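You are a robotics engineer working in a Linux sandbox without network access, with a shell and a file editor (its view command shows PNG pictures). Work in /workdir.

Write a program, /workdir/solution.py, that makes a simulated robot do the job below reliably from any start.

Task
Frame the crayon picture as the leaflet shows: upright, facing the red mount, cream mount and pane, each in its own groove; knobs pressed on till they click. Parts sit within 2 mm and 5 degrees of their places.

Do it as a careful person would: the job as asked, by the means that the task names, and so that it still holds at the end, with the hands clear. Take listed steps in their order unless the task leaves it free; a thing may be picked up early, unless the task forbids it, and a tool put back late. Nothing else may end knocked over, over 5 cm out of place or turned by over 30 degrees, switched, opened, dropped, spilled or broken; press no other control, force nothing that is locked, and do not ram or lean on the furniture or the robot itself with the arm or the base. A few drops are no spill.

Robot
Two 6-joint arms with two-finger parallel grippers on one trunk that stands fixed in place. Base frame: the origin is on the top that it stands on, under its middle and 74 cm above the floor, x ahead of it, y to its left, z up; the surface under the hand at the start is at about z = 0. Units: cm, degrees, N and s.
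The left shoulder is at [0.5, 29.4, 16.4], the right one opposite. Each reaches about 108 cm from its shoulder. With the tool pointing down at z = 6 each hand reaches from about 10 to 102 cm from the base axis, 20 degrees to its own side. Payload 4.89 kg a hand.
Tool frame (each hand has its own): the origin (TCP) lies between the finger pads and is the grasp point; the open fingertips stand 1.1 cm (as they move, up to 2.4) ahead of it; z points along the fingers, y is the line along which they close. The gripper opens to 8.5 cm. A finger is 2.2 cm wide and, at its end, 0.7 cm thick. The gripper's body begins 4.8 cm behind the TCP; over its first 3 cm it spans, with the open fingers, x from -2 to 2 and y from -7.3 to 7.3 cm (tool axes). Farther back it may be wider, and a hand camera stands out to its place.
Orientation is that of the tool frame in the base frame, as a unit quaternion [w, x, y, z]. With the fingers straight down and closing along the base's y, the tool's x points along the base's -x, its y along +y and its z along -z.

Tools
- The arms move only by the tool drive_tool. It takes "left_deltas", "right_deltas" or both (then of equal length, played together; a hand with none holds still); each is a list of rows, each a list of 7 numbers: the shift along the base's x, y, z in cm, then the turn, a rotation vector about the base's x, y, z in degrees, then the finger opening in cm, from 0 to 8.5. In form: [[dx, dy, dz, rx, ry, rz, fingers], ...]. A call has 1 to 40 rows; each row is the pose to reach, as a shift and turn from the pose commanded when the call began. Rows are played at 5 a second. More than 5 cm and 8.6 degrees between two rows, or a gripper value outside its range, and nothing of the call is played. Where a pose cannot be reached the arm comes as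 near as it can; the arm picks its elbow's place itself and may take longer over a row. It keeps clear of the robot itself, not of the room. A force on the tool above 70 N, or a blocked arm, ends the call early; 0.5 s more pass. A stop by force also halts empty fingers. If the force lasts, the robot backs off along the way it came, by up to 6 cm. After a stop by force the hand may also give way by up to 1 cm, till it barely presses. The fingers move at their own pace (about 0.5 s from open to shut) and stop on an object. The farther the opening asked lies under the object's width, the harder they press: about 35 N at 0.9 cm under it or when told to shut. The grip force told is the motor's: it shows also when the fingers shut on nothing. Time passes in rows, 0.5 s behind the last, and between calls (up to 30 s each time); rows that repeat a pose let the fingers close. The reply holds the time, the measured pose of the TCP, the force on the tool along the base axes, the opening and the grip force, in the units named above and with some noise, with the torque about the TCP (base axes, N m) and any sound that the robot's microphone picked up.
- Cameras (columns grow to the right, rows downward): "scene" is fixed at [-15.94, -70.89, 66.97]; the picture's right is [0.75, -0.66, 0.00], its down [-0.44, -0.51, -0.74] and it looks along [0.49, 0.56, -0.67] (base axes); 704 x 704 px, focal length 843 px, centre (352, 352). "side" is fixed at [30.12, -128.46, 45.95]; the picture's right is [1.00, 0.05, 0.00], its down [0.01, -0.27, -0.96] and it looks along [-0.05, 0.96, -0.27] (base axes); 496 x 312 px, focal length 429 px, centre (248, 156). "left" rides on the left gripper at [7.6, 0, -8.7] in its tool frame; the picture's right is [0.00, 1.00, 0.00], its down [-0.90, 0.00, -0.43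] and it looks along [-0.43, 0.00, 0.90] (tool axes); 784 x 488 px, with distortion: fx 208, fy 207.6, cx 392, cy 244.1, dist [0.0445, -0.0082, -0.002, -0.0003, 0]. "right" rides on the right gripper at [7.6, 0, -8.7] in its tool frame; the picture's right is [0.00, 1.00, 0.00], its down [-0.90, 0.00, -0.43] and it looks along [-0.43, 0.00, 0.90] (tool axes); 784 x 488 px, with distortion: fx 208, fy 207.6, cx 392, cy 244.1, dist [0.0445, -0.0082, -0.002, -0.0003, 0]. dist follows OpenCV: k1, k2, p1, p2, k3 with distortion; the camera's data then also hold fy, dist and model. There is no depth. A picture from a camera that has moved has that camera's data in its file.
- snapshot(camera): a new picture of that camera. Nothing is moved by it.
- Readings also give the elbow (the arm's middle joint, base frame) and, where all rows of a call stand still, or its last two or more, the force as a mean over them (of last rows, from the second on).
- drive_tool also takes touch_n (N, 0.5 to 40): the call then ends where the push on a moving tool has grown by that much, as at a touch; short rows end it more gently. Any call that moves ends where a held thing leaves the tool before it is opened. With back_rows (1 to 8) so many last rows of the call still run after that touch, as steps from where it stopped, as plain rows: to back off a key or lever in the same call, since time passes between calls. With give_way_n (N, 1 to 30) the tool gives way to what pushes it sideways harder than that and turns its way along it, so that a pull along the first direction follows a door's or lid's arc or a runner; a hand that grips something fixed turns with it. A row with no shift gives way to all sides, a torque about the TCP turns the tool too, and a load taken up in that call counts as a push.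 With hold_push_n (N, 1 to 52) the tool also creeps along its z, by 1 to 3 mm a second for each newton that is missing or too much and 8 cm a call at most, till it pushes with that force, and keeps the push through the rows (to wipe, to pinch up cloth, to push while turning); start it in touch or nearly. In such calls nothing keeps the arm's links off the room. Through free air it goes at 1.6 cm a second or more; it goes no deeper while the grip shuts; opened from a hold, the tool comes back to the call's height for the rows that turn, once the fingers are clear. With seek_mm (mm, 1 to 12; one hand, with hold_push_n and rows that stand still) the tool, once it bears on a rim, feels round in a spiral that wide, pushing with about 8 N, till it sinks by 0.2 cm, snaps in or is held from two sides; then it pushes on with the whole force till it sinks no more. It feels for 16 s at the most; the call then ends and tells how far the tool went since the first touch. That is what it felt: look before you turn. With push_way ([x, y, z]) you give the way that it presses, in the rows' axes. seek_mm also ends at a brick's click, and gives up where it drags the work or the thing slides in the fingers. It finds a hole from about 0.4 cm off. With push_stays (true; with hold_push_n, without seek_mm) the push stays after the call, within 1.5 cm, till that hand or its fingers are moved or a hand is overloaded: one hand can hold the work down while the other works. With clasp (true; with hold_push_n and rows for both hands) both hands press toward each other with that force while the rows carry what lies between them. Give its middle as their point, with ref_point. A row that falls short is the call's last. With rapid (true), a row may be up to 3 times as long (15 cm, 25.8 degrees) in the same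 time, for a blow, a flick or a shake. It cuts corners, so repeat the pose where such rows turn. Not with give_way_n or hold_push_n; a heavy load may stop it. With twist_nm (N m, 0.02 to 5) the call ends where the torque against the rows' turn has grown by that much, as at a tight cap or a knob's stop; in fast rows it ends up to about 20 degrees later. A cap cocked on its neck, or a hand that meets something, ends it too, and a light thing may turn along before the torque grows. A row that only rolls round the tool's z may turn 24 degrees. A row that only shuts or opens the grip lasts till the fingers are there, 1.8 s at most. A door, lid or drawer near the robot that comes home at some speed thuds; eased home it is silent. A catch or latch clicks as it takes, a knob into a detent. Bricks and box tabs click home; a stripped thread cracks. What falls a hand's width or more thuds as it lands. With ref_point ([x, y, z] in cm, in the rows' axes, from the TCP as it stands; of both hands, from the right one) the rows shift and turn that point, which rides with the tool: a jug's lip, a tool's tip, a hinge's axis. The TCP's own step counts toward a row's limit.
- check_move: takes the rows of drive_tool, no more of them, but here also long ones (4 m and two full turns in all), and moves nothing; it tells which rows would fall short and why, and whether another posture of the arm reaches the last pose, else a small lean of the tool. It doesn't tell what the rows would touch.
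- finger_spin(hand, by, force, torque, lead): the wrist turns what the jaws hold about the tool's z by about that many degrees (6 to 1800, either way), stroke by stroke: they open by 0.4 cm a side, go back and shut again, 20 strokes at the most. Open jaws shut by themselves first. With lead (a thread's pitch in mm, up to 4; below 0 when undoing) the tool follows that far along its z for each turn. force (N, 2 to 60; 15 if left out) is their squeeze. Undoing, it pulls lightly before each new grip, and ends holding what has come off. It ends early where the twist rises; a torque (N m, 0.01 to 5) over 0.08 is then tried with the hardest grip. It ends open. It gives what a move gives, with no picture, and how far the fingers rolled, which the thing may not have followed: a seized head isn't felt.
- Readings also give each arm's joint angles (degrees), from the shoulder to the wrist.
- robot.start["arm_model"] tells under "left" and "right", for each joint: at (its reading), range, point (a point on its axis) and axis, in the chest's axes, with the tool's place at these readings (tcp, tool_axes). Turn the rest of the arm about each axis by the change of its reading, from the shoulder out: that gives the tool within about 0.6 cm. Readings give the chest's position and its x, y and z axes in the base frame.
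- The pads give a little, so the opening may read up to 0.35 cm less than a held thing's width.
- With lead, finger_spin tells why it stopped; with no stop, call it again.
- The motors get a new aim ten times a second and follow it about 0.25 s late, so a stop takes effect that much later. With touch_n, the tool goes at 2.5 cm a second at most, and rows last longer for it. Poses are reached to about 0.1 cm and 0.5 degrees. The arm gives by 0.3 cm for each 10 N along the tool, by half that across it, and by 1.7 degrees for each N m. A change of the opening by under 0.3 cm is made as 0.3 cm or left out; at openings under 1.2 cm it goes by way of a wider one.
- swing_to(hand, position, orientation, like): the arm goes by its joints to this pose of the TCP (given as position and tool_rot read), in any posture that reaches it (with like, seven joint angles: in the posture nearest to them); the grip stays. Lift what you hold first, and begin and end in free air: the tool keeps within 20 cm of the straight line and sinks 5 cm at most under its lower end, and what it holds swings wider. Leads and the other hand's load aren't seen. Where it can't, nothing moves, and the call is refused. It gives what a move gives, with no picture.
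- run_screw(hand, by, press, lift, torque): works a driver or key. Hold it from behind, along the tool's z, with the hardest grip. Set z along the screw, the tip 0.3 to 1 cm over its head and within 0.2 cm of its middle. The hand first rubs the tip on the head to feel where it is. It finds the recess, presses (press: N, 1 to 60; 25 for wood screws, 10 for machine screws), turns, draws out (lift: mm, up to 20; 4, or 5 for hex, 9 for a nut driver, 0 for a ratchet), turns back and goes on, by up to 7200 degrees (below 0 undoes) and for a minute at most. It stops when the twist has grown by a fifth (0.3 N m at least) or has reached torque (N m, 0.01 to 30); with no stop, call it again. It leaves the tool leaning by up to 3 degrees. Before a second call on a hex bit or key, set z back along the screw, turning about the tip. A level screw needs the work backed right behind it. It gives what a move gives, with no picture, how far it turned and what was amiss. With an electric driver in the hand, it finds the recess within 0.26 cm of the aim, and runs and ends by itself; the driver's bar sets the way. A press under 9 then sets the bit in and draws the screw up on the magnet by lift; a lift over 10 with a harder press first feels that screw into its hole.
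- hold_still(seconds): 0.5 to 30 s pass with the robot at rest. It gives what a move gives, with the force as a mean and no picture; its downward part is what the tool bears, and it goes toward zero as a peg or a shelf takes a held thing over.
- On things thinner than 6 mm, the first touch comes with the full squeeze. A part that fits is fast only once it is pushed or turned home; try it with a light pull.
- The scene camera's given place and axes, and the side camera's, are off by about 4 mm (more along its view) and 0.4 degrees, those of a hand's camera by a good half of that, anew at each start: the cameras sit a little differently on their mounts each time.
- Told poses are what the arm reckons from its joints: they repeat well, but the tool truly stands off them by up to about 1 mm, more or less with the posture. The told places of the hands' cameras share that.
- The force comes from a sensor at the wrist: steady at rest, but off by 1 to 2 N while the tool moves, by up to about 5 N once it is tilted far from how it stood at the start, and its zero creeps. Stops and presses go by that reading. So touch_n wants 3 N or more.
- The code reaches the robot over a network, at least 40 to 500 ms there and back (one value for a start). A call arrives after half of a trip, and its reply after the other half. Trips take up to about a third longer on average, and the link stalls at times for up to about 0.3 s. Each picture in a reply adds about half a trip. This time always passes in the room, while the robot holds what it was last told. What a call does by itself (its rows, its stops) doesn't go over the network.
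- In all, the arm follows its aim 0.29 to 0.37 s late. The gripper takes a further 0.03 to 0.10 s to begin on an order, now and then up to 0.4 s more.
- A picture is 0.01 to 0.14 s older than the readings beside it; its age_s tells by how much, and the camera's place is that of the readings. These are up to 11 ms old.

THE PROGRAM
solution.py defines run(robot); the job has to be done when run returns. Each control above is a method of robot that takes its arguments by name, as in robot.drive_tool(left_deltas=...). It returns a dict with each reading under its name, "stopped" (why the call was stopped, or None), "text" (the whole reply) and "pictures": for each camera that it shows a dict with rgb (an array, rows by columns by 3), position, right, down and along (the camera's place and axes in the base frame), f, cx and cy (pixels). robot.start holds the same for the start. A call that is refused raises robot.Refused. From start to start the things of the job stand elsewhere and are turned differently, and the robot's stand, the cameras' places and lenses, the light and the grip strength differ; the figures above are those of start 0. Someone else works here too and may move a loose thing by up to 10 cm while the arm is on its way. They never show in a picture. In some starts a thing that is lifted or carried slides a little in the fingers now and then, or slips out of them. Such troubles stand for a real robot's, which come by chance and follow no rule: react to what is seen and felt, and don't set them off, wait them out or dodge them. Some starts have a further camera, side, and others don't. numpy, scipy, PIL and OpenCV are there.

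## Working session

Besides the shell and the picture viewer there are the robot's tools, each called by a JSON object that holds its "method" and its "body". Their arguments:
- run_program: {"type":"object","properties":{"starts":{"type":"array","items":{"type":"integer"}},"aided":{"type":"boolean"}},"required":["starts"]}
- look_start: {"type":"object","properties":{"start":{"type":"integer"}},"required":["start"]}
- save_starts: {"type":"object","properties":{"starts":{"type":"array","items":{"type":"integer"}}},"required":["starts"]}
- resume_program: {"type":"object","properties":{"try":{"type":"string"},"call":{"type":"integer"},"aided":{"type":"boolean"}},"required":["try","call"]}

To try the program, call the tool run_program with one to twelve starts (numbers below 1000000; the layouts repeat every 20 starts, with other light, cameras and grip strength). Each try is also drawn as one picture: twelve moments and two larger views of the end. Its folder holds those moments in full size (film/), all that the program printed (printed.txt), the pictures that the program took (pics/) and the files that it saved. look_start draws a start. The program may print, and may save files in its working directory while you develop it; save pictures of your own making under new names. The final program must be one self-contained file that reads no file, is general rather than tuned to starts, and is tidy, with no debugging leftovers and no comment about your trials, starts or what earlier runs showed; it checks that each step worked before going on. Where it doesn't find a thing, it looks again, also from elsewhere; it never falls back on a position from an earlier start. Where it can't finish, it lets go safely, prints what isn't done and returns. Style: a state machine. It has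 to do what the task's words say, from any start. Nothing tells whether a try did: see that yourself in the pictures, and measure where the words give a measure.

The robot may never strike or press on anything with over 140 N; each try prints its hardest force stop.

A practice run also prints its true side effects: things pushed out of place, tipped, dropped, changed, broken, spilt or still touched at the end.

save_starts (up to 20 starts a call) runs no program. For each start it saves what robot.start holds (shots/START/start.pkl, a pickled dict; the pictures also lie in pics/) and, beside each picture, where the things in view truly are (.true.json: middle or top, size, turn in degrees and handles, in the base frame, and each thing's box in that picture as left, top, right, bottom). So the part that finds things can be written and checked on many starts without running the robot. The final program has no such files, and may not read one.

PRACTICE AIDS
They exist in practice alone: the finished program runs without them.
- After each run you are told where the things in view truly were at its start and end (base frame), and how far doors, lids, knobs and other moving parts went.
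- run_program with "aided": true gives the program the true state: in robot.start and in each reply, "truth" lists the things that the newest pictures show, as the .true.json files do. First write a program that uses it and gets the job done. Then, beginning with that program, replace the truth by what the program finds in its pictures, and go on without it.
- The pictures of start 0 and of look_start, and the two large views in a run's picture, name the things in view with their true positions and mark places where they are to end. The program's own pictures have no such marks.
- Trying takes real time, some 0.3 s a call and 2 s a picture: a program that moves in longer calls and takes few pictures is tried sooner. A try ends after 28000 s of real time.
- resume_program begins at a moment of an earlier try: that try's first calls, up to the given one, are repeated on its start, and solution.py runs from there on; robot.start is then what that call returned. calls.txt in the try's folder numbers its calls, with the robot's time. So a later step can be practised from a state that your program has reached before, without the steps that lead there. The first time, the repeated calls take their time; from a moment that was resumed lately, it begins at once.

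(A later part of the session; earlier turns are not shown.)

```bash
cd /workdir && cat src/g_scout.py
```

```text
# --------------------------------------------------------------------------
# Keeping track of the things
# --------------------------------------------------------------------------

LEVEL = np.array([1, 1, 0, 0, 0, 0.0])
TURNED = np.array([0, 0, 0, 0, 0, 1.0])
POSTURE_ERROR = np.array([0.08, 0.08, 0.08, 0.1, 0.1, 0.1])
FREE_SIGMA, FREE_STRIDE = np.array([0.4, 0.4, 0.4, 4, 4, 4]), np.array([1, 1, 1, 6, 6, 6.0])
PADS, SLIDES = shift(z=1.4), np.array([1, 0, 1, 0, 1, 0])
HELD_SIGMA, ASKEW_SIGMA = np.array([0.25, 0.03, 0.2, 0.4, 1.2, 0.4]), np.array([0.25, 0.03, 0.2, 1.0, 1.2, 1.0])
SKEWS = [about(PADS, turn(x, 0, z)) for x, z in ((0, 0), (2, -2.5), (-2, 2.5), (2, 2.5), (-2, -2.5))]
SEAT_SIGMA = np.array([0.1, 0.08, 0.08, 0.4, 0.3, 0.7])
OVERVIEWS = (((42, 32, 38, 0), (38, 8, 38, 0)), ((36, 24, 42, 0), (46, 14, 36, -40)),
             ((48, 34, 44, 25), (32, 4, 42, 0)))


class Lost(Trouble):
    """A thing is not where it was last seen."""

    def __init__(self, thing):
        super().__init__(f"the {thing.name} is not where it was")
        self.thing = thing


def face_points(heights, half=6.0):
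    return grid(np.linspace(-half, half, 9), 0, heights)


def sky(picture, views):
    """How much sky the picture has where it should; a face that is not seen counts as neither way."""
    views = [view for view in views if inverse(view.seen(picture))[1, 3] > 4]
    share = colour_share("sky", picture, face_points((9.5, 10.2, 10.9)), views, [])
    return 0.2 if share is None else share


def flips(part):
    """The part's pose, and the three that fill the same box the other ways round."""
    return [part.pose @ about(part.shape.centre, turn(*axis)) for axis in np.vstack([np.zeros(3), 180 * np.eye(3)])]


def rolls(post):
    """A post's pose rolled by quarter turns, with a face level if it lies, and either end first."""
    pose = post.pose @ post.shape.centre
    level = np.degrees(np.arctan2(pose[2, 1], pose[2, 0])) if abs(pose[2, 2]) < 0.9 else 0
    return [pose @ turn(z=level + roll) @ turn(x=end) @ inverse(post.shape.centre)
            for roll in range(0, 360, 90) for end in (0, 180)]


def between_pads(part):
    """The nearest pose in the tool frame in which a held part lies square between the pads."""
    across = part.pose[:3, np.abs(part.pose[1, :3]).argmax()]
    square = Rotation.align_vectors([(0, 1, 0)], [across * np.sign(across[1])])[0].as_matrix()
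    pose = about(PADS, rigid(rotation=square)) @ part.pose
    return shift(y=-(pose @ part.shape.centre)[1, 3]) @ pose


def telling(part, sigma):
    """Six amounts without the turns, if the part is too round to show them."""
    return np.array(sigma, float) * (1, 1, 1, *[part.name != "knob"] * 3)


def alike(first, second):
    return first.name == second.name or first.name in SHEETS and second.name in SHEETS


def pinched(shape, pose, opening):
    """Whether a shape with that pose in the tool frame lies against both pads."""
    tip = fingertip(opening)
    pads = [grid((-1, 0, 1), side * opening / 2, tip - np.arange(0.2, 3.5, 0.5)) for side in (-1, 1)]
    return all(box_gap(np.c_[pad, np.full(len(pad), 0.25)], pose, shape.bulk) < 0 for pad in pads)


def best_start(thing, starts, views, fit, others=()):
    """Run fit(index) from each start of a thing, with the cameras and the others as they were; keep the best."""
    unknowns = [thing, *others] + [view.offset for view in views]
    rest, outcomes = [unknown.pose for unknown in unknowns[1:]], []
    for index, start in enumerate(starts):
        for unknown, pose in zip(unknowns, [start] + rest):
            unknown.pose = pose
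        outcomes.append((fit(index), thing.guess, [unknown.pose for unknown in unknowns]))
    score, thing.guess, poses = max(outcomes, key=lambda outcome: outcome[0])
    for unknown, pose in zip(unknowns, poses):
        unknown.pose = pose
    return score


class Scout:
    """Looks for the things with the hands' cameras."""

    def __init__(self, rig):
        self.rig, self.rounds, self.slots = rig, 0, []

    def overview(self):
        """Pictures of the whole table, from other places each time."""
        rig, views = self.rig, []
        for hand in HANDS:
            if not rig.things:
                rig.lift(hand, max(38 - rig.tool(hand)[2, 3], 0), 4)
            rig.park(hand)
        for hand in HANDS:
            for x, y, z, yaw in OVERVIEWS[self.rounds % len(OVERVIEWS)]:
                rig.travel(hand, hand_pose((x, SIDE[hand] * y, z), SIDE[hand] * yaw))
                views.append(rig.look(hand))
                views[-1].offset.expect(POSTURE_ERROR)
            balance(views[-2:])
            rig.park(hand)
        self.rounds += 1
        return views

    def look_at(self, hand, points, facings, distance):
        """A list with a picture of the points from about one of the facings, if the hand can get there."""
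        if not self.rig.travel_to_any(hand, self.rig.vantages(hand, points, facings, distance)):
            return []
        view = self.rig.look(hand)
        view.offset.expect(POSTURE_ERROR)
        return [view]

    def fit(self, thing, views, sigma, spread=None):
        """Fit a thing where it was or, if clearly better, within spread; returns a score from 0 to 1."""
        things, starts = self.rig.things, [thing.pose]
        if spread is not None:
            search(thing, views, things, spread)
            starts.append(thing.pose)

        def fit(index):
            thing.expect(sigma)
            return refine([thing], views, things)[0] + 0.04 * (index == 0)

        best_start(thing, starts, views, fit)
        return refine([thing], views, things, (0.8,))[0] * min(2 * looks_right(thing, views, things), 1)

    def fit_best(self, thing, starts, views, sigma, spread=None):
        """Fit a thing from each of several starts, of which the first is the likeliest; returns the best score."""
        score = best_start(thing, starts, views, lambda i: self.fit(thing, views, sigma, spread) + 0.03 * (i == 0))
        thing.expect(sigma)
        return score

    def best_along(self, thing, poses, views, count):
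        """Of a row of poses, those at which the thing's edges are best shown."""
        rates = np.array([support(thing, views, self.rig.things) for thing.pose in poses])
        peaks = np.flatnonzero(rates == ndimage.maximum_filter1d(rates, 7))
        return [poses[index] for index in peaks[np.argsort(-rates[peaks])][:count]]

    def track(self, thing, views, sigma, spread, least=0.4):
        """Bring a thing's pose up to date."""
        before = thing.pose
        if self.fit(thing, views, sigma, spread) < least:
            thing.pose = before
            raise Lost(thing)

    def track_seated(self, part, views):
        """Fit a part where it was put in or, if clearly better, higher up."""
        seat, part.pivot = part.pose, part.shape.centre
        rises = np.arange(2.2 if part.name in SHEETS else 0.3, 6, 0.15)  # any lower, a sheet looks like its neighbours
        starts = [seat] + self.best_along(part, [shift(z=rise) @ seat for rise in rises], views, 2)

        def fit(raised):
            return self.fit(part, views, telling(part, (2 if raised else 1) * SEAT_SIGMA)) + (0 if raised else 0.1)

        if best_start(part, starts, views, fit) < 0.48:
            part.pose = seat
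            raise Lost(part)

    def glance(self, hand):
        """Check that the foot and the boards stand where they did, as far as a camera shows them."""
        view, things = self.rig.look(hand), self.rig.things
        for thing in things:
            if thing.name in ("foot", "board") and Trace(view, thing, things, 6).weight.sum() > 30:
                before = thing.pose
                score, thing.pose = self.fit(thing, [view], LEVEL + TURNED, LEVEL + 2 * TURNED), before
                if score < 0.45:
                    raise Lost(thing)

    def sightings(self, name, top, yaws, count):
        """Things of one shape anywhere on the table, as pairs of a score and the thing, best first."""
        found = [Thing(name, pose) for pose in top.candidates(SHAPES[name], yaws, count)]
        scores = [self.fit(thing, top.views, LEVEL + 3 * TURNED, LEVEL + 4 * TURNED) for thing in found]
        return sorted(((s, t) for s, t in zip(scores, found) if s > 0.42), key=lambda pair: -pair[0])

    def survey(self):
        """Find the foot, the leaflet and the two boards with what they bear."""
        self.rig.things = []
        top = TopView(self.overview())
        found = {name: self.sightings(name, top, np.arange(*span, 3), count) for name, span, count in
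                 (("foot", (0, 180), 3), ("leaflet", (-45, 46), 2), ("board", (0, 180), 6))}
        for name, sightings in found.items():
            if not sightings:
                raise Trouble(f"no {name} is to be seen")
        boards = [(score, Thing("board", board.pose @ turn(z=yaw)))
                  for score, board in found["board"] for yaw in (0, 180)]

        def cradled(board):
            return [Thing(name, pose, board) for name, pose in CRADLES]

        def slotted(board):
            return [Thing("pane", pose, board) for pose in SLOTS]

        def parts_score(score, board):
            return score * np.mean([looks_right(part, top.views, []) for part in cradled(board)])

        def sheets_score(score, board):
            for sheet in (sheets := slotted(board)):
                sheet.expect((0.2, 0.1, 0, 3, 0, 0))
            return score * np.mean(refine(sheets, top.views, []))

        parts_board = max(boards, key=lambda pair: parts_score(*pair))[1]
        boards = [pair for pair in boards if np.linalg.norm(gap(pair[1].pose, parts_board.pose)[:3]) > 22]
        if not boards:
            raise Trouble("only one board is to be seen")
        sheet_board = max(boards, key=lambda pair: sheets_score(*pair))[1]
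        self.rig.things = [found["foot"][0][1], found["leaflet"][0][1], parts_board, sheet_board,
                           *cradled(parts_board), *slotted(sheet_board)]
        self.slots = [Thing("slot", pose, sheet_board) for pose in SLOTS]

    def calibrate(self, hand, foot):
        """Find how a camera sits on its hand, from pictures of the foot at several turns and heights."""
        rig, views = self.rig, []
        rig.park(OTHER[hand], [rig.posture(hand, hand_pose(foot.pose[:3, 3] + (0, 0, 20), 0))])
        for yaw, height in ((80, 22), (0, 12), (-90, 24), (-160, 14)):
            goals = [hand_pose((*foot.pose[:2, 3], height + rise), SIDE[hand] * yaw) @ shift(x=-4)
                     for rise in (0, 4, 8, 13)]
            if rig.travel_to_any(hand, goals):
                views.append(rig.look(hand))
        if len(views) < 3:
            raise Trouble("the foot cannot be looked at from enough sides")
        for view in views:
            view.offset.expect(POSTURE_ERROR / 2)
        mount = rig.mounts[hand]
        mount.pose = CAMERA_MOUNT
        mount.expect((0.3, 0.3, 0.3, 0.4, 0.4, 0.4))
        fitted = [thing for thing in rig.things if thing.name in ("foot", "board")]
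        for thing in fitted:
            thing.expect((0.5, 0.5, 0.03, 0, 0, 1))
        refine(fitted, views, rig.things, (4, 3, 2, 1.2, 0.8))
        mount.expect(np.zeros(6))
        if min(support(foot, [view], rig.things) for view in views) < 0.4:
            raise Lost(foot)

    def name_sheets(self, sheets):
        """Tell the four sheets apart by their looks, and give each the picture's facing."""
        board, views = sheets[0].parent, []
        hand = "left" if board.pose[1, 3] > 0 else "right"
        corners = carry(board.pose, grid((-8.5, 8.5), (-10.5, 8.1), 12))
        for side in (1, -1):
            views += self.look_at(hand, corners, [board.pose[:3, :3] @ (0, side, 1.1)], 24)
        if not views:
            raise Trouble("the sheets cannot be looked at")
        self.track(board, views, 0.5 * LEVEL + TURNED, LEVEL + 2 * TURNED)
        for sheet in sheets:
            self.track(sheet, views, (0.2, 0.1, 0.04, 2, 0, 0.5), (0.3, 0.2, 0, 5, 0, 0), least=0.25)

        def share(colour, sheet, points):
            return colour_share(colour, sheet, points, views, []) or 0.0

        def drawing(sheet, yaw):
            return sky(Thing("picture", sheet.world() @ turn(z=yaw)), views)

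        def framed(sheet):
            window = Thing("cream mount", sheet.pose, board)
            window.shape = Shape(window.shape.lines)
            return support(window, views, [])

        scores = [(1 - share("wood", s, face_points((3, 4.5, 6))) + max(drawing(s, 0), drawing(s, 180)) - framed(s),
                   3 * share("red", s, face_points(11.4)), 2 * framed(s), 0) for s in sheets]
        names = max(itertools.permutations(range(4)), key=lambda order: sum(s[i] for s, i in zip(scores, order)))
        picture = sheets[names.index(0)]
        facing = 0 if drawing(picture, 0) > drawing(picture, 180) else 180
        for sheet, index in zip(sheets, names):
            sheet.name, sheet.shape, sheet.pose = SHEETS[index], SHAPES[SHEETS[index]], sheet.pose @ turn(z=facing)

    def upright(self, part):
        """A part's pose in the room; for a sheet in a slot, where it stands without a lean and so will not bind."""
        for slot in self.slots if part.name in SHEETS else ():
            x, y, z = (local := inverse(slot.world()) @ part.world())[:3, 3]
            if abs(x) < 1 and abs(y) < 0.6 and abs(z) < 0.5 and tilt_of(local) < 8 and abs(local[1, 0]) < 0.06:
                return slot.world() @ flat(x, 0, 0, 180 * (local[0, 0] < 0))
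        return part.world()

    def relocate(self, views):
        """Find the foot, the boards and the leaflet again, wherever they have been moved."""
        top = TopView(views)
        for thing in self.rig.things:
            if thing.name in ("foot", "board", "leaflet"):
                before, yaws = thing.pose, yaw_of(thing.pose) + np.arange(-60, 61, 3)
                starts = [pose for pose in top.candidates(thing.shape, yaws, 6) if within(before, pose, 18, 90)]
                if self.fit_best(thing, [before] + starts, views, LEVEL + 3 * TURNED, LEVEL + 4 * TURNED) < 0.35:
                    thing.pose = before
                    raise Lost(thing)

    def look_around(self, points, distance, count, slope=1.2):
        """Slanting pictures of some points from several sides."""
        centre = np.mean(points, axis=0)
        hand = "left" if centre[1] > 0 else "right"
        views, bearings = [], np.radians(50 * self.rounds + np.arange(count) * 360 / count)
        for bearing in bearings:
            views += self.look_at(hand, points, [(np.cos(bearing), np.sin(bearing), slope)], distance)
        return views

    def close_views(self, part):
        corners = part.shape.corners
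        return self.look_around(carry(part.pose, corners), 11 + 0.6 * np.ptp(corners, axis=0).max(), 3)

    def found_seated(self, part, seat, views):
        """Whether pictures from afar, and then close ones, show a part at its seat."""
        before = part.world()
        part.pose, part.parent, part.pivot = seat, None, part.shape.centre
        if self.fit(part, views, SEAT_SIGMA) > 0.55 and self.fit(part, self.close_views(part), SEAT_SIGMA) > 0.66:
            return True
        part.pose = before
        return False

    def find(self, part, views, likely):
        """Find a part however it lies; likely lists poses where it may well be."""
        shape, known = part.shape, [thing for thing in self.rig.things if thing is not part] + self.slots
        near = carry(part.world() @ shape.centre, (0, 0, 0)) * (1, 1, 0)
        views = views + self.look_around(near + grid((-7, 7), (-7, 7), 4), 27, 3)
        poses = np.concatenate([likely, resting_poses(shape, near, 150000)])
        guesses = hunt(shape, [Evidence(view, known) for view in views], poses, shape.centre, FREE_STRIDE, 5)
        before = part.world()
        part.parent, part.pivot = None, shape.centre
        fits = [(self.fit_best(part, [guess], views, FREE_SIGMA), part.pose) for guess in guesses + likely]
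        twins = [thing.world() @ thing.shape.centre for thing in known if alike(thing, part)]

        def possible(pose):
            apart = all(np.linalg.norm((pose @ shape.centre - twin)[:3, 3]) > 0.45 for twin in twins)
            return apart and carry(pose, shape.corners)[:, 2].min() > -1.2

        closer = [(0.5, before)]
        for _, part.pose in sorted((fit for fit in fits if possible(fit[1])), key=lambda fit: -fit[0])[:2]:
            score = self.look_at_knob(part) if part.name == "knob" else self.look_closely(part, known)
            closer.append((score * possible(part.pose), part.pose))
            if closer[-1][0] > 0.62:
                break
        part.pose = max(closer, key=lambda fit: fit[0])[1]
        if part.pose is before:
            raise Lost(part)

    def look_at_knob(self, knob):
        """Fit a knob to close pictures from all round; if none shows its hole, it is upright. Returns the score."""
        shape, chance = knob.shape, np.random.default_rng(5)
        views = self.look_around(carry(knob.pose, shape.corners), 13, 5, 0.9)
        if len(views) < 2:
            return 0.0
        evidence = [KnobEvidence(view, knob) for view in views]
        steps = nudges(chance.normal(0, 1, (6000, 6)) * (0.3, 0.3, 0.3, 0, 0, 200))
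        poses = rigid((knob.pose @ shape.centre)[:3, 3]) @ steps @ FACES[chance.integers(6, size=6000)]
        pose, = hunt(shape, evidence, poses @ inverse(shape.centre), shape.centre, (0.25, 0.25, 0.25, 8, 8, 0), 1)
        outlines, holes = np.vstack([seen.rate(shape, pose[None], 2) for seen in evidence]).T
        tilt, yaw = tilt_of(pose) * (holes.max() > 1.1), np.degrees(np.arctan2(pose[1, 2], pose[0, 2]))
        knob.pose = flat(*(pose @ shape.centre)[:3, 3], yaw) @ turn(y=tilt) @ inverse(shape.centre)
        return outlines.mean()

    def look_closely(self, part, known):
        """Fit a part in all six ways to close pictures, and tell which way round it is; returns the score."""
        shape, views = part.shape, self.close_views(part)
        if len(views) < 2:
            return 0.0
        steps = np.random.default_rng(5).normal(0, 1, (6000, 6)) * FREE_STRIDE
        guesses = hunt(shape, [Evidence(view, known) for view in views], part.pose @ about(shape.centre, nudges(steps)),
                       shape.centre, FREE_STRIDE / 2, 3)
        self.fit_best(part, [part.pose] + guesses, views, FREE_SIGMA, FREE_STRIDE * 0.6)
        if part.name == "post":
            self.fit_best(part, [part.pose] + rolls(part), views, FREE_SIGMA, (1.3, 1.3, 2, 0, 0, 0))
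            return self.fit_best(part, flips(part), views, FREE_SIGMA, (0.3, 0.3, 3, 0, 0, 0))
        if part.name == "picture":
            part.pose = max(flips(part), key=lambda pose: sky(Thing("picture", pose), views))
        else:
            part.pose = max(flips(part), key=lambda pose: pose[2, 2])
        return self.fit(part, views, FREE_SIGMA)

    def track_held(self, part, views, wide=False):
        """Bring a held part's pose up to date: it may have slid or turned between the pads."""
        things, tool, opening = self.rig.things, views[0].tools[part.parent], views[0].openings[part.parent]
        before = part.pose = part.pose if part.name in SHEETS and not wide else between_pads(part)
        part.pivot = inverse(before) @ PADS
        sigma = telling(part, HELD_SIGMA)
        if part.name == "post" and opening < 1.2:
            sigma[[1, 5]] = 0.3, 4

        def held(poses):
            return [pose for pose in poses if pinched(part.shape, pose, opening)]

        def fit_sheet(_):
            """A sheet may also sit askew; the less it would have moved, the likelier."""
            score = self.fit(part, views, ASKEW_SIGMA, 2 * ASKEW_SIGMA)
            moved = gap(before @ part.pivot, part.pose @ part.pivot)
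            return score - 0.025 * np.linalg.norm(moved[:3]) - 0.02 * np.linalg.norm(moved[[3, 5]])

        def fit(starts):
            if part.name in SHEETS:
                starts = [skew @ start for start in [before] + starts for skew in SKEWS]
                score = best_start(part, starts, views, fit_sheet)
                part.expect(ASKEW_SIGMA)
                refine([part], views, things)
            else:
                score = self.fit_best(part, starts, views, sigma, 2 * sigma * SLIDES)
            return score * len(held([part.pose]))

        slides = [shift(*tool[2, :3] * (-depth, 0, -depth)) @ before for depth in np.arange(0, 6, 0.12)]
        score = fit(self.best_along(part, held(slides) or [before], views, 2))
        if score < 0.55 and part.name != "knob" or wide:
            spread = (2, 0, 2, 0, 25, 0) if wide else (1, 0, 1.5, 0, 8, 0)
            guesses = tool @ before @ about(part.pivot, nudges(np.random.default_rng(6).normal(0, spread, (6000, 6))))
            evidence = [Evidence(view, [thing for thing in things if thing is not part]) for view in views]
            guesses = inverse(tool) @ hunt(part.shape, evidence, guesses, part.pivot, FREE_STRIDE * SLIDES / 2, 3)
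            score = fit([part.pose] + held(guesses))
        if score < 0.42:
            part.pose = before
            raise Lost(part)
```

```bash
cd /workdir && cat src/a_base.py src/b_shapes.py src/e_arm.py
```

```text
"""Frame the crayon picture as the leaflet shows.

The order is: both posts with their grooves facing each other, the picture, the red mount, the cream
mount, the pane, the rail, and the two knobs, which are pressed till they click.

All things are found by fitting the edges of their shapes to the pictures of the two hand cameras.
The state machine (Job) takes each part through PLAN, APPROACH, GRASP, CARRY, ALIGN, INSERT, RELEASE,
PRESS and VERIFY. A step that fails leads to RECOVER, from where the part is looked for and taken anew.
"""

import itertools
import re
from dataclasses import dataclass
from enum import Enum

import cv2
import numpy as np
from scipy import ndimage
from scipy.sparse import csgraph
from scipy.spatial.transform import Rotation

HANDS = ("left", "right")
OTHER = {"left": "right", "right": "left"}
SIDE = {"left": 1, "right": -1}
UP = np.array([0.0, 0.0, 1.0])


class Trouble(Exception):
    """A step did not work; the state machine decides what to try next."""


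# --------------------------------------------------------------------------
# Rigid transforms (4 x 4, cm and degrees)
# --------------------------------------------------------------------------

def rigid(position=(0, 0, 0), rotation=None):
    pose = np.eye(4)
    pose[:3, 3] = position
    if rotation is not None:
        pose[:3, :3] = rotation
    return pose


def shift(x=0.0, y=0.0, z=0.0):
    return rigid((x, y, z))


def turn(x=0.0, y=0.0, z=0.0):
    """A turn by the rotation vector (x, y, z)."""
    return rigid(rotation=cv2.Rodrigues(np.radians([x, y, z]))[0])


def nudge(step):
    """The transform of a six-vector: a shift, then a rotation vector."""
    return shift(*step[:3]) @ turn(*step[3:])


def nudges(steps):
    """The transforms of many six-vectors."""
    poses = np.tile(np.eye(4), (len(steps), 1, 1))
    poses[:, :3, 3], poses[:, :3, :3] = steps[:, :3], Rotation.from_rotvec(steps[:, 3:], degrees=True).as_matrix()
    return poses


def about(pivot, move):
    """A move that is given in the axes of a pivot."""
    return pivot @ move @ inverse(pivot)


def rotvec(rotation):
    return Rotation.from_matrix(rotation).as_rotvec(degrees=True)


def gap(first, second):
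    """The six-vector that leads from one pose to another, in the first one's axes."""
    between = inverse(first) @ second
    return np.r_[between[:3, 3], rotvec(between[:3, :3])]


def within(first, second, distance, angle):
    off = gap(first, second)
    return np.linalg.norm(off[:3]) < distance and np.linalg.norm(off[3:]) < angle


def inverse(pose):
    return rigid(-pose[:3, :3].T @ pose[:3, 3], pose[:3, :3].T)


def carry(pose, points):
    return np.asarray(points, float) @ pose[:3, :3].T + pose[:3, 3]


def yaw_of(pose):
    return np.degrees(np.arctan2(pose[1, 0], pose[0, 0]))


def tilt_of(pose):
    return np.degrees(np.arccos(np.clip(pose[2, 2], -1, 1)))


def wrap(angle):
    return (angle + 180) % 360 - 180


def flat(x, y, z, yaw):
    """An upright pose."""
    return shift(x, y, z) @ turn(z=yaw)


def hand_pose(position, yaw, lean=0.0):
    """Fingers down, the camera on the side opposite to yaw, the wrist leaning toward yaw."""
    return rigid(position) @ turn(z=yaw) @ turn(y=180 + lean)


def box(x, y, z):
    """A box as its lowest and its highest corner; a single number is a half width."""
    spans = [(-s, s) if np.isscalar(s) else sorted(s) for s in (x, y, z)]
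    return np.array(spans, float).T


# --------------------------------------------------------------------------
# The kit's shapes
# --------------------------------------------------------------------------

class Shape:
    """What a thing looks like.

    lines: straight edges; details: edges on the +x face, which blur together when seen from aside;
    clouds: convex bodies, of which only the outline counts;
    solids: boxes that hide what lies behind; bulk: boxes to keep clear of;
    marks: pairs of a cue (a colour or an edge) and the points that show it;
    sketch: the few long edges by which it is known from afar.
    """

    def __init__(self, lines=(), clouds=(), solids=(), bulk=None, marks=(), details=(), sketch=()):
        self.lines, self.details, self.sketch = (np.array(edges, float).reshape(-1, 2, 3)
                                                 for edges in (lines, details, sketch))
        self.clouds, self.solids, self.marks = list(clouds), list(solids), list(marks)
        self.bulk = self.solids if bulk is None else bulk
        if self.bulk:
            self.corners = np.vstack([grid(*part.T) for part in self.bulk])
            self.centre = shift(*self.bulk[0].mean(0))

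    def edges(self, eye):
        """All edges as seen from eye."""
        result = [self.lines] + [self.details] * bool(eye[0] > 1 + 0.7 * abs(eye[1]))
        for cloud in self.clouds:
            ahead = cloud.mean(0) - eye
            across = np.linalg.svd(ahead[None])[2][1:]
            rays = cloud - eye
            image = 1e3 * (rays @ across.T) / np.maximum(rays @ ahead, 1e-3)[:, None] * np.linalg.norm(ahead)
            result.append(loop(cloud[cv2.convexHull(image.astype(np.float32), returnPoints=False)[:, 0]]))
        return np.concatenate(result)

    def spheres(self):
        """Spheres that fill the bulk."""
        result = []
        for low, high in self.bulk:
            radius = np.clip((high - low).min() / 2, 0.3, 1.2)
            inset = np.minimum(0.7 * radius, (high - low) / 2)
            counts = np.ceil((high - low - 2 * inset) / 2.2).astype(int) + 1
            points = grid(*[np.linspace(a, b, n) for a, b, n in zip(low + inset, high - inset, counts)])
            result.append(np.c_[points, np.full(len(points), radius)])
        return np.vstack(result)


def grid(xs, ys, zs):
    return np.array(list(itertools.product(*map(np.atleast_1d, (xs, ys, zs)))), float)


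def loop(corners):
    corners = np.array(corners, float)
    return np.stack([corners, np.roll(corners, -1, axis=0)], axis=1)


def ring(x, radius, z, count=14):
    angles = np.arange(count) * 2 * np.pi / count
    return np.c_[x + radius * np.cos(angles), radius * np.sin(angles), np.full(count, z)]


def lathe(x, profile):
    return np.vstack([ring(x, radius, z, 20) for radius, z in profile])


def rectangle(x, y, z, middle=0.0):
    return loop([(middle - x, -y, z), (middle + x, -y, z), (middle + x, y, z), (middle - x, y, z)])


def box_edges(x, y, height):
    bottom, top = rectangle(x, y, 0), rectangle(x, y, height)
    return np.concatenate([bottom, top, np.stack([bottom[:, 0], top[:, 0]], axis=1)])


def outline_marks(x, y, z):
    return [("edge x", grid((-x, x), np.linspace(-0.8, 0.8, 7) * y, z)),
            ("edge y", grid(np.linspace(-0.85, 0.85, 9) * x, (-y, y), z))]


BOARD_TOP, RACK_FLOOR = 1.8, 0.6
FOOT_TOP, SOCKET_X, SOCKET_DEPTH = 2.6, 9.0, 1.4
POST_TOP, PEG_TOP, PEG_X = 13.8, 16.4, -0.3
GROOVES, GROOVE_END = (-1.05, -0.35, 0.35, 1.05), 2.65
SHEET_HALF, SHEET_TOP = 8.52, 12.08
RAIL_TOP, RAIL_HOLE_X = 1.4, 9.3
KNOB_TOP = 1.7


def board_shape():
    return Shape(box_edges(12.5, 15, BOARD_TOP), solids=[box(12.5, 15, (0, BOARD_TOP))],
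                 marks=[("wood", grid((-11, -4, 3, 11), (-13.5, -12, -2, 12, 13.5), BOARD_TOP))]
                 + outline_marks(12.5, 15, BOARD_TOP))


def foot_shape():
    sockets = [rectangle(1.05, 1.85, FOOT_TOP, x) for x in (-SOCKET_X, SOCKET_X)]
    return Shape(np.concatenate([box_edges(12.5, 5.5, FOOT_TOP)[4:]] + sockets),
                 solids=[box(12.5, 5.5, (0, FOOT_TOP))],
                 marks=[("grey", grid(np.linspace(-11, 11, 7), (-4, 4), FOOT_TOP)),
                        ("edge x", grid((-10.05, -7.95, 7.95, 10.05), (-0.9, 0.9), FOOT_TOP))]
                 + outline_marks(12.5, 5.5, FOOT_TOP))


def post_shape():
    """Upright on its origin, the grooves facing +x."""
    body = np.delete(box_edges(1, 1.8, POST_TOP), 5, axis=0)
    grooves = [[(1, y + side, 2.5), (1, y + side, POST_TOP - 0.6)] for y in GROOVES for side in (-0.135, 0.135)]
    funnels = [[(0.25, -1.3, POST_TOP), (0.25, 1.3, POST_TOP)]]
    peg = lathe(PEG_X, [(0.4, POST_TOP), (0.4, PEG_TOP - 0.1), (0.3, PEG_TOP)])
    solids = [box(1, 1.8, (0, POST_TOP)), box((PEG_X - 0.26, PEG_X + 0.26), 0.26, (POST_TOP, PEG_TOP - 0.1))]
    return Shape(np.concatenate([body, funnels]), [peg], solids, details=grooves, sketch=box_edges(1, 1.8, POST_TOP),
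                 marks=[("walnut", grid(0, (-1, 1), z)) for z in (2.5, 7.5, 13)])


def sheet_shape(window=None, clear=False):
    """Upright on its origin; the picture's drawing faces +y."""
    slab = box(SHEET_HALF, 0.09, (0, SHEET_TOP))
    outline = loop([(-SHEET_HALF, 0, 0), (SHEET_HALF, 0, 0), (SHEET_HALF, 0, SHEET_TOP), (-SHEET_HALF, 0, SHEET_TOP)])
    lines, solids = outline[:0], [] if clear else [slab]
    if window:
        x, bar = SHEET_HALF - window[0], window[1]
        lines = loop([(-x, 0, bar), (x, 0, bar), (x, 0, SHEET_TOP - bar), (-x, 0, SHEET_TOP - bar)])
        solids = [box((s * (x + 0.1), s * SHEET_HALF), 0.09, (0, SHEET_TOP)) for s in (-1, 1)]
        solids += [box(SHEET_HALF, 0.09, z) for z in ((0, bar - 0.1), (SHEET_TOP - bar + 0.1, SHEET_TOP))]
    return Shape(lines, [grid(*slab.T)], solids, [slab], sketch=np.concatenate([outline, lines]))


def rail_shape():
    holes = [loop(ring(x, 0.54, z, 10)) for x in (-RAIL_HOLE_X, RAIL_HOLE_X) for z in (0, RAIL_TOP)]
    body = box_edges(10.6, 1.8, RAIL_TOP)
    return Shape(np.concatenate([body] + holes), solids=[box(10.6, 1.8, (0, RAIL_TOP))], sketch=body,
                 marks=[("walnut", grid(np.linspace(-8, 8, 5), (-0.9, 0.9), RAIL_TOP / 2))])


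def knob_shape():
    body = lathe(0, [(1.03, 0), (1.09, 0.2), (1.09, 1.1), (0.87, 1.55), (0.35, KNOB_TOP)])
    return Shape(loop(ring(0, 0.44, 0, 8)), [body], [box(0.7, 0.7, (0, 1.4))], [box(1.1, 1.1, (0, KNOB_TOP))],
                 marks=[("brass", ring(0, 0.7, 0.9, 10)), ("not brass", ring(0, 2.2, 0.9, 10))])


def leaflet_shape():
    """The front edge along y through the origin, the page leaning back toward +x."""
    page = np.array([(0, -21, 0.1), (0, 21, 0.1), (14, 21, 26.5), (14, -21, 26.5)])
    steps = [box((x, 20), 21.3, (0, (x + 2) * 26.5 / 14)) for x in np.arange(0, 14, 2.0)]
    margin = np.array([(0.53 * z, y, z) for z in (1.5, 6) for y in (-20.2, -1, 20.2)])
    return Shape(loop(page), bulk=steps,
                 marks=[("white", margin), ("grey", grid(-1.2, (-15, -5, 5, 15), 0)),
                        ("not white", grid(1.5, (-23, 23), 1.5)), ("edge x", grid(0, np.linspace(-19, 19, 9), 0))])


def slot_shape():
    return Shape([[(-SHEET_HALF, 0, BOARD_TOP - RACK_FLOOR), (SHEET_HALF, 0, BOARD_TOP - RACK_FLOOR)]])


SHAPES = {"foot": foot_shape(), "board": board_shape(), "leaflet": leaflet_shape(), "post": post_shape(),
          "picture": sheet_shape(), "red mount": sheet_shape((2.05, 1.52)), "cream mount": sheet_shape((1.45, 0.92)),
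          "pane": sheet_shape(clear=True), "rail": rail_shape(), "knob": knob_shape(), "slot": slot_shape()}
SHEETS = ("picture", "red mount", "cream mount", "pane")
ORDER = ("post", "post") + SHEETS + ("rail", "knob", "knob")

# The places that the two boards have for their parts.
CRADLES = (("post", flat(-1, 6, RACK_FLOOR, 0)), ("post", flat(6.5, 6, RACK_FLOOR, 0)), ("rail", flat(-8, 0, 2.6, 90)),
           ("knob", flat(-1, -6, BOARD_TOP, 0)), ("knob", flat(6.5, -6, BOARD_TOP, 0)))
SLOTS = tuple(shift(0, y, RACK_FLOOR) for y in (-10.5, -4.3, 1.9, 8.1))


# --------------------------------------------------------------------------
# The arms' bulk, to keep them off the room, each other and themselves
# --------------------------------------------------------------------------

UPPER_ARM, FOREARM, WRIST_OFFSET, WRIST_LINK, WRIST_TO_TCP = 42.5, 39.2, 13.4, 10.0, 24.2
PALM = np.vstack([np.c_[grid((-1, 0, 1), (-2, 0, 2), -5.8), np.full(9, 1.0)],
                  [(0, 0, -11, 4.4), (8.0, 0, -10.3, 3.0), (5.0, 0, -12.5, 2.0)]])


def beads(start, end, radius, count):
    """Spheres (x, y, z, radius) strung from start to end."""
    return np.c_[np.linspace(start, end, count), np.full(count, radius)]


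TRUNK = np.vstack([beads((0, 0, 4), (0, 0, 14), 7.5, 3), beads((0, 0, 16), (-16, 0, 72), 4.5, 14)])


def hand_spheres(opening):
    """The gripper and its camera in the tool frame, without the finger pads."""
    half, tip = opening / 2, fingertip(opening)
    spheres = [beads((0, 0, -8.6), (0, 0, -17), 4.4, 4), [(8.0, 0, -10.3, 3.0), (5.0, 0, -12.5, 2.0)]]
    for side in (-1, 1):
        spheres += [beads((0, side * (half + 1.1), tip - 4.6), (0, side * 5.0, -6.5), 2.0, 3)]
    return np.vstack(spheres)


def pad_spheres(opening):
    half, tip, sides = opening / 2, fingertip(opening), np.array([-1, 1])
    layers = [(grid((-1.1, 1.1), np.r_[sides * half, sides * (half + 0.7)], tip), 0),
              (grid((-0.75, 0, 0.75), sides * (half + 0.35), tip - np.linspace(0.35, 3.4, 6)), 0.35),
              (grid((-0.5, 0.5), sides * (half + 0.9), tip - 2.7), 0.6)]
    return np.vstack([np.c_[points, np.full(len(points), radius)] for points, radius in layers])


def place_spheres(pose, spheres):
    return np.c_[carry(pose, spheres[:, :3]), spheres[:, 3]]


def sphere_gap(first, second):
    distance = np.linalg.norm(first[:, None, :3] - second[None, :, :3], axis=-1)
    return float((distance - first[:, None, 3] - second[None, :, 3]).min())


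def box_gap(spheres, pose, boxes):
    boxes = np.array(boxes)
    local = carry(inverse(pose), spheres[:, :3])[:, None]
    beyond = np.maximum(boxes[None, :, 0] - local, local - boxes[None, :, 1])
    distance = np.linalg.norm(np.maximum(beyond, 0), axis=-1) + np.minimum(beyond.max(-1), 0)
    return float((distance - spheres[:, None, 3]).min())


def overlap(first, second):
    """How deep two boxes, each a pair of a pose and a box, lie in each other; below 0 if they are apart."""
    axes = [pose[:3, :3].T for pose, _ in (first, second)]
    axes = np.vstack(axes + [np.cross(axes[0][:, None], axes[1][None]).reshape(-1, 3)])
    lengths = np.linalg.norm(axes, axis=1)
    axes = axes[lengths > 0.02] / lengths[lengths > 0.02, None]
    one, other = (carry(pose, grid(*extent.T)) @ axes.T for pose, extent in (first, second))
    return float(np.minimum(one.max(0) - other.min(0), other.max(0) - one.min(0)).min())


class Posture:
    """Where an arm's links are, elbow up, when its tool has a given pose."""

    def __init__(self, shoulder, tool, opening):
        side, axis = np.sign(shoulder[1]), tool[:3, 2]
        wrist = tool[:3, 3] - WRIST_TO_TCP * axis
        out = (wrist - shoulder)[:2]
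        span = np.linalg.norm(out)
        heading = np.arctan2(out[1], out[0]) + side * np.arcsin(min(WRIST_OFFSET / span, 1))
        ahead = np.array([np.cos(heading), np.sin(heading), 0])
        inward = side * np.array([ahead[1], -ahead[0], 0])
        link = side * np.cross(inward, axis)
        square = np.linalg.norm(link)
        link /= max(square, 1e-6)
        knuckle = wrist - WRIST_LINK * link
        far, high = (knuckle - shoulder) @ ahead, knuckle[2] - shoulder[2]
        stretch = np.hypot(far, high)
        bend = (UPPER_ARM ** 2 + stretch ** 2 - FOREARM ** 2) / (2 * UPPER_ARM * stretch)
        rise = np.arctan2(high, far) + np.arccos(np.clip(bend, -1, 1))
        elbow = shoulder + UPPER_ARM * (np.cos(rise) * ahead + np.sin(rise) * UP)

        self.heading = side * np.degrees(heading)
        self.roll = np.degrees(np.arctan2(link @ tool[:3, 1], -link @ tool[:3, 0]))
        self.reached = (span > WRIST_OFFSET + 3 and 16 < stretch < UPPER_ARM + FOREARM - 2
                        and square > 0.35 and abs(self.roll) < 172 and np.degrees(rise) < 175)
        self.root = np.vstack([beads(shoulder - 14 * UP, shoulder + 1 * UP, 6.8, 4),
                               beads(shoulder + 4 * inward, shoulder + 15.8 * inward, 6.2, 4),
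                               beads(shoulder + 13.8 * inward, elbow + 13.8 * inward, 5.2, 12)])
        self.middle = np.vstack([beads(elbow + 2 * inward, elbow + 15 * inward, 6.0, 4),
                                 beads(elbow + 0.7 * inward, knuckle - 12.7 * inward, 4.3, 12),
                                 beads(knuckle - 14 * inward, knuckle, 4.3, 5)])
        self.end = np.vstack([beads(knuckle - link, wrist + link, 4.3, 4),
                              beads(wrist - 2 * axis, wrist + 6 * axis, 4.3, 3),
                              place_spheres(tool, hand_spheres(opening))])
        self.pads = place_spheres(tool, pad_spheres(opening))
        self.spheres = np.vstack([self.root, self.middle, self.end])

    def own_gap(self):
        return min(sphere_gap(np.vstack([self.end, self.pads]), self.root),
                   sphere_gap(self.end[7:], self.middle[:16]))
```

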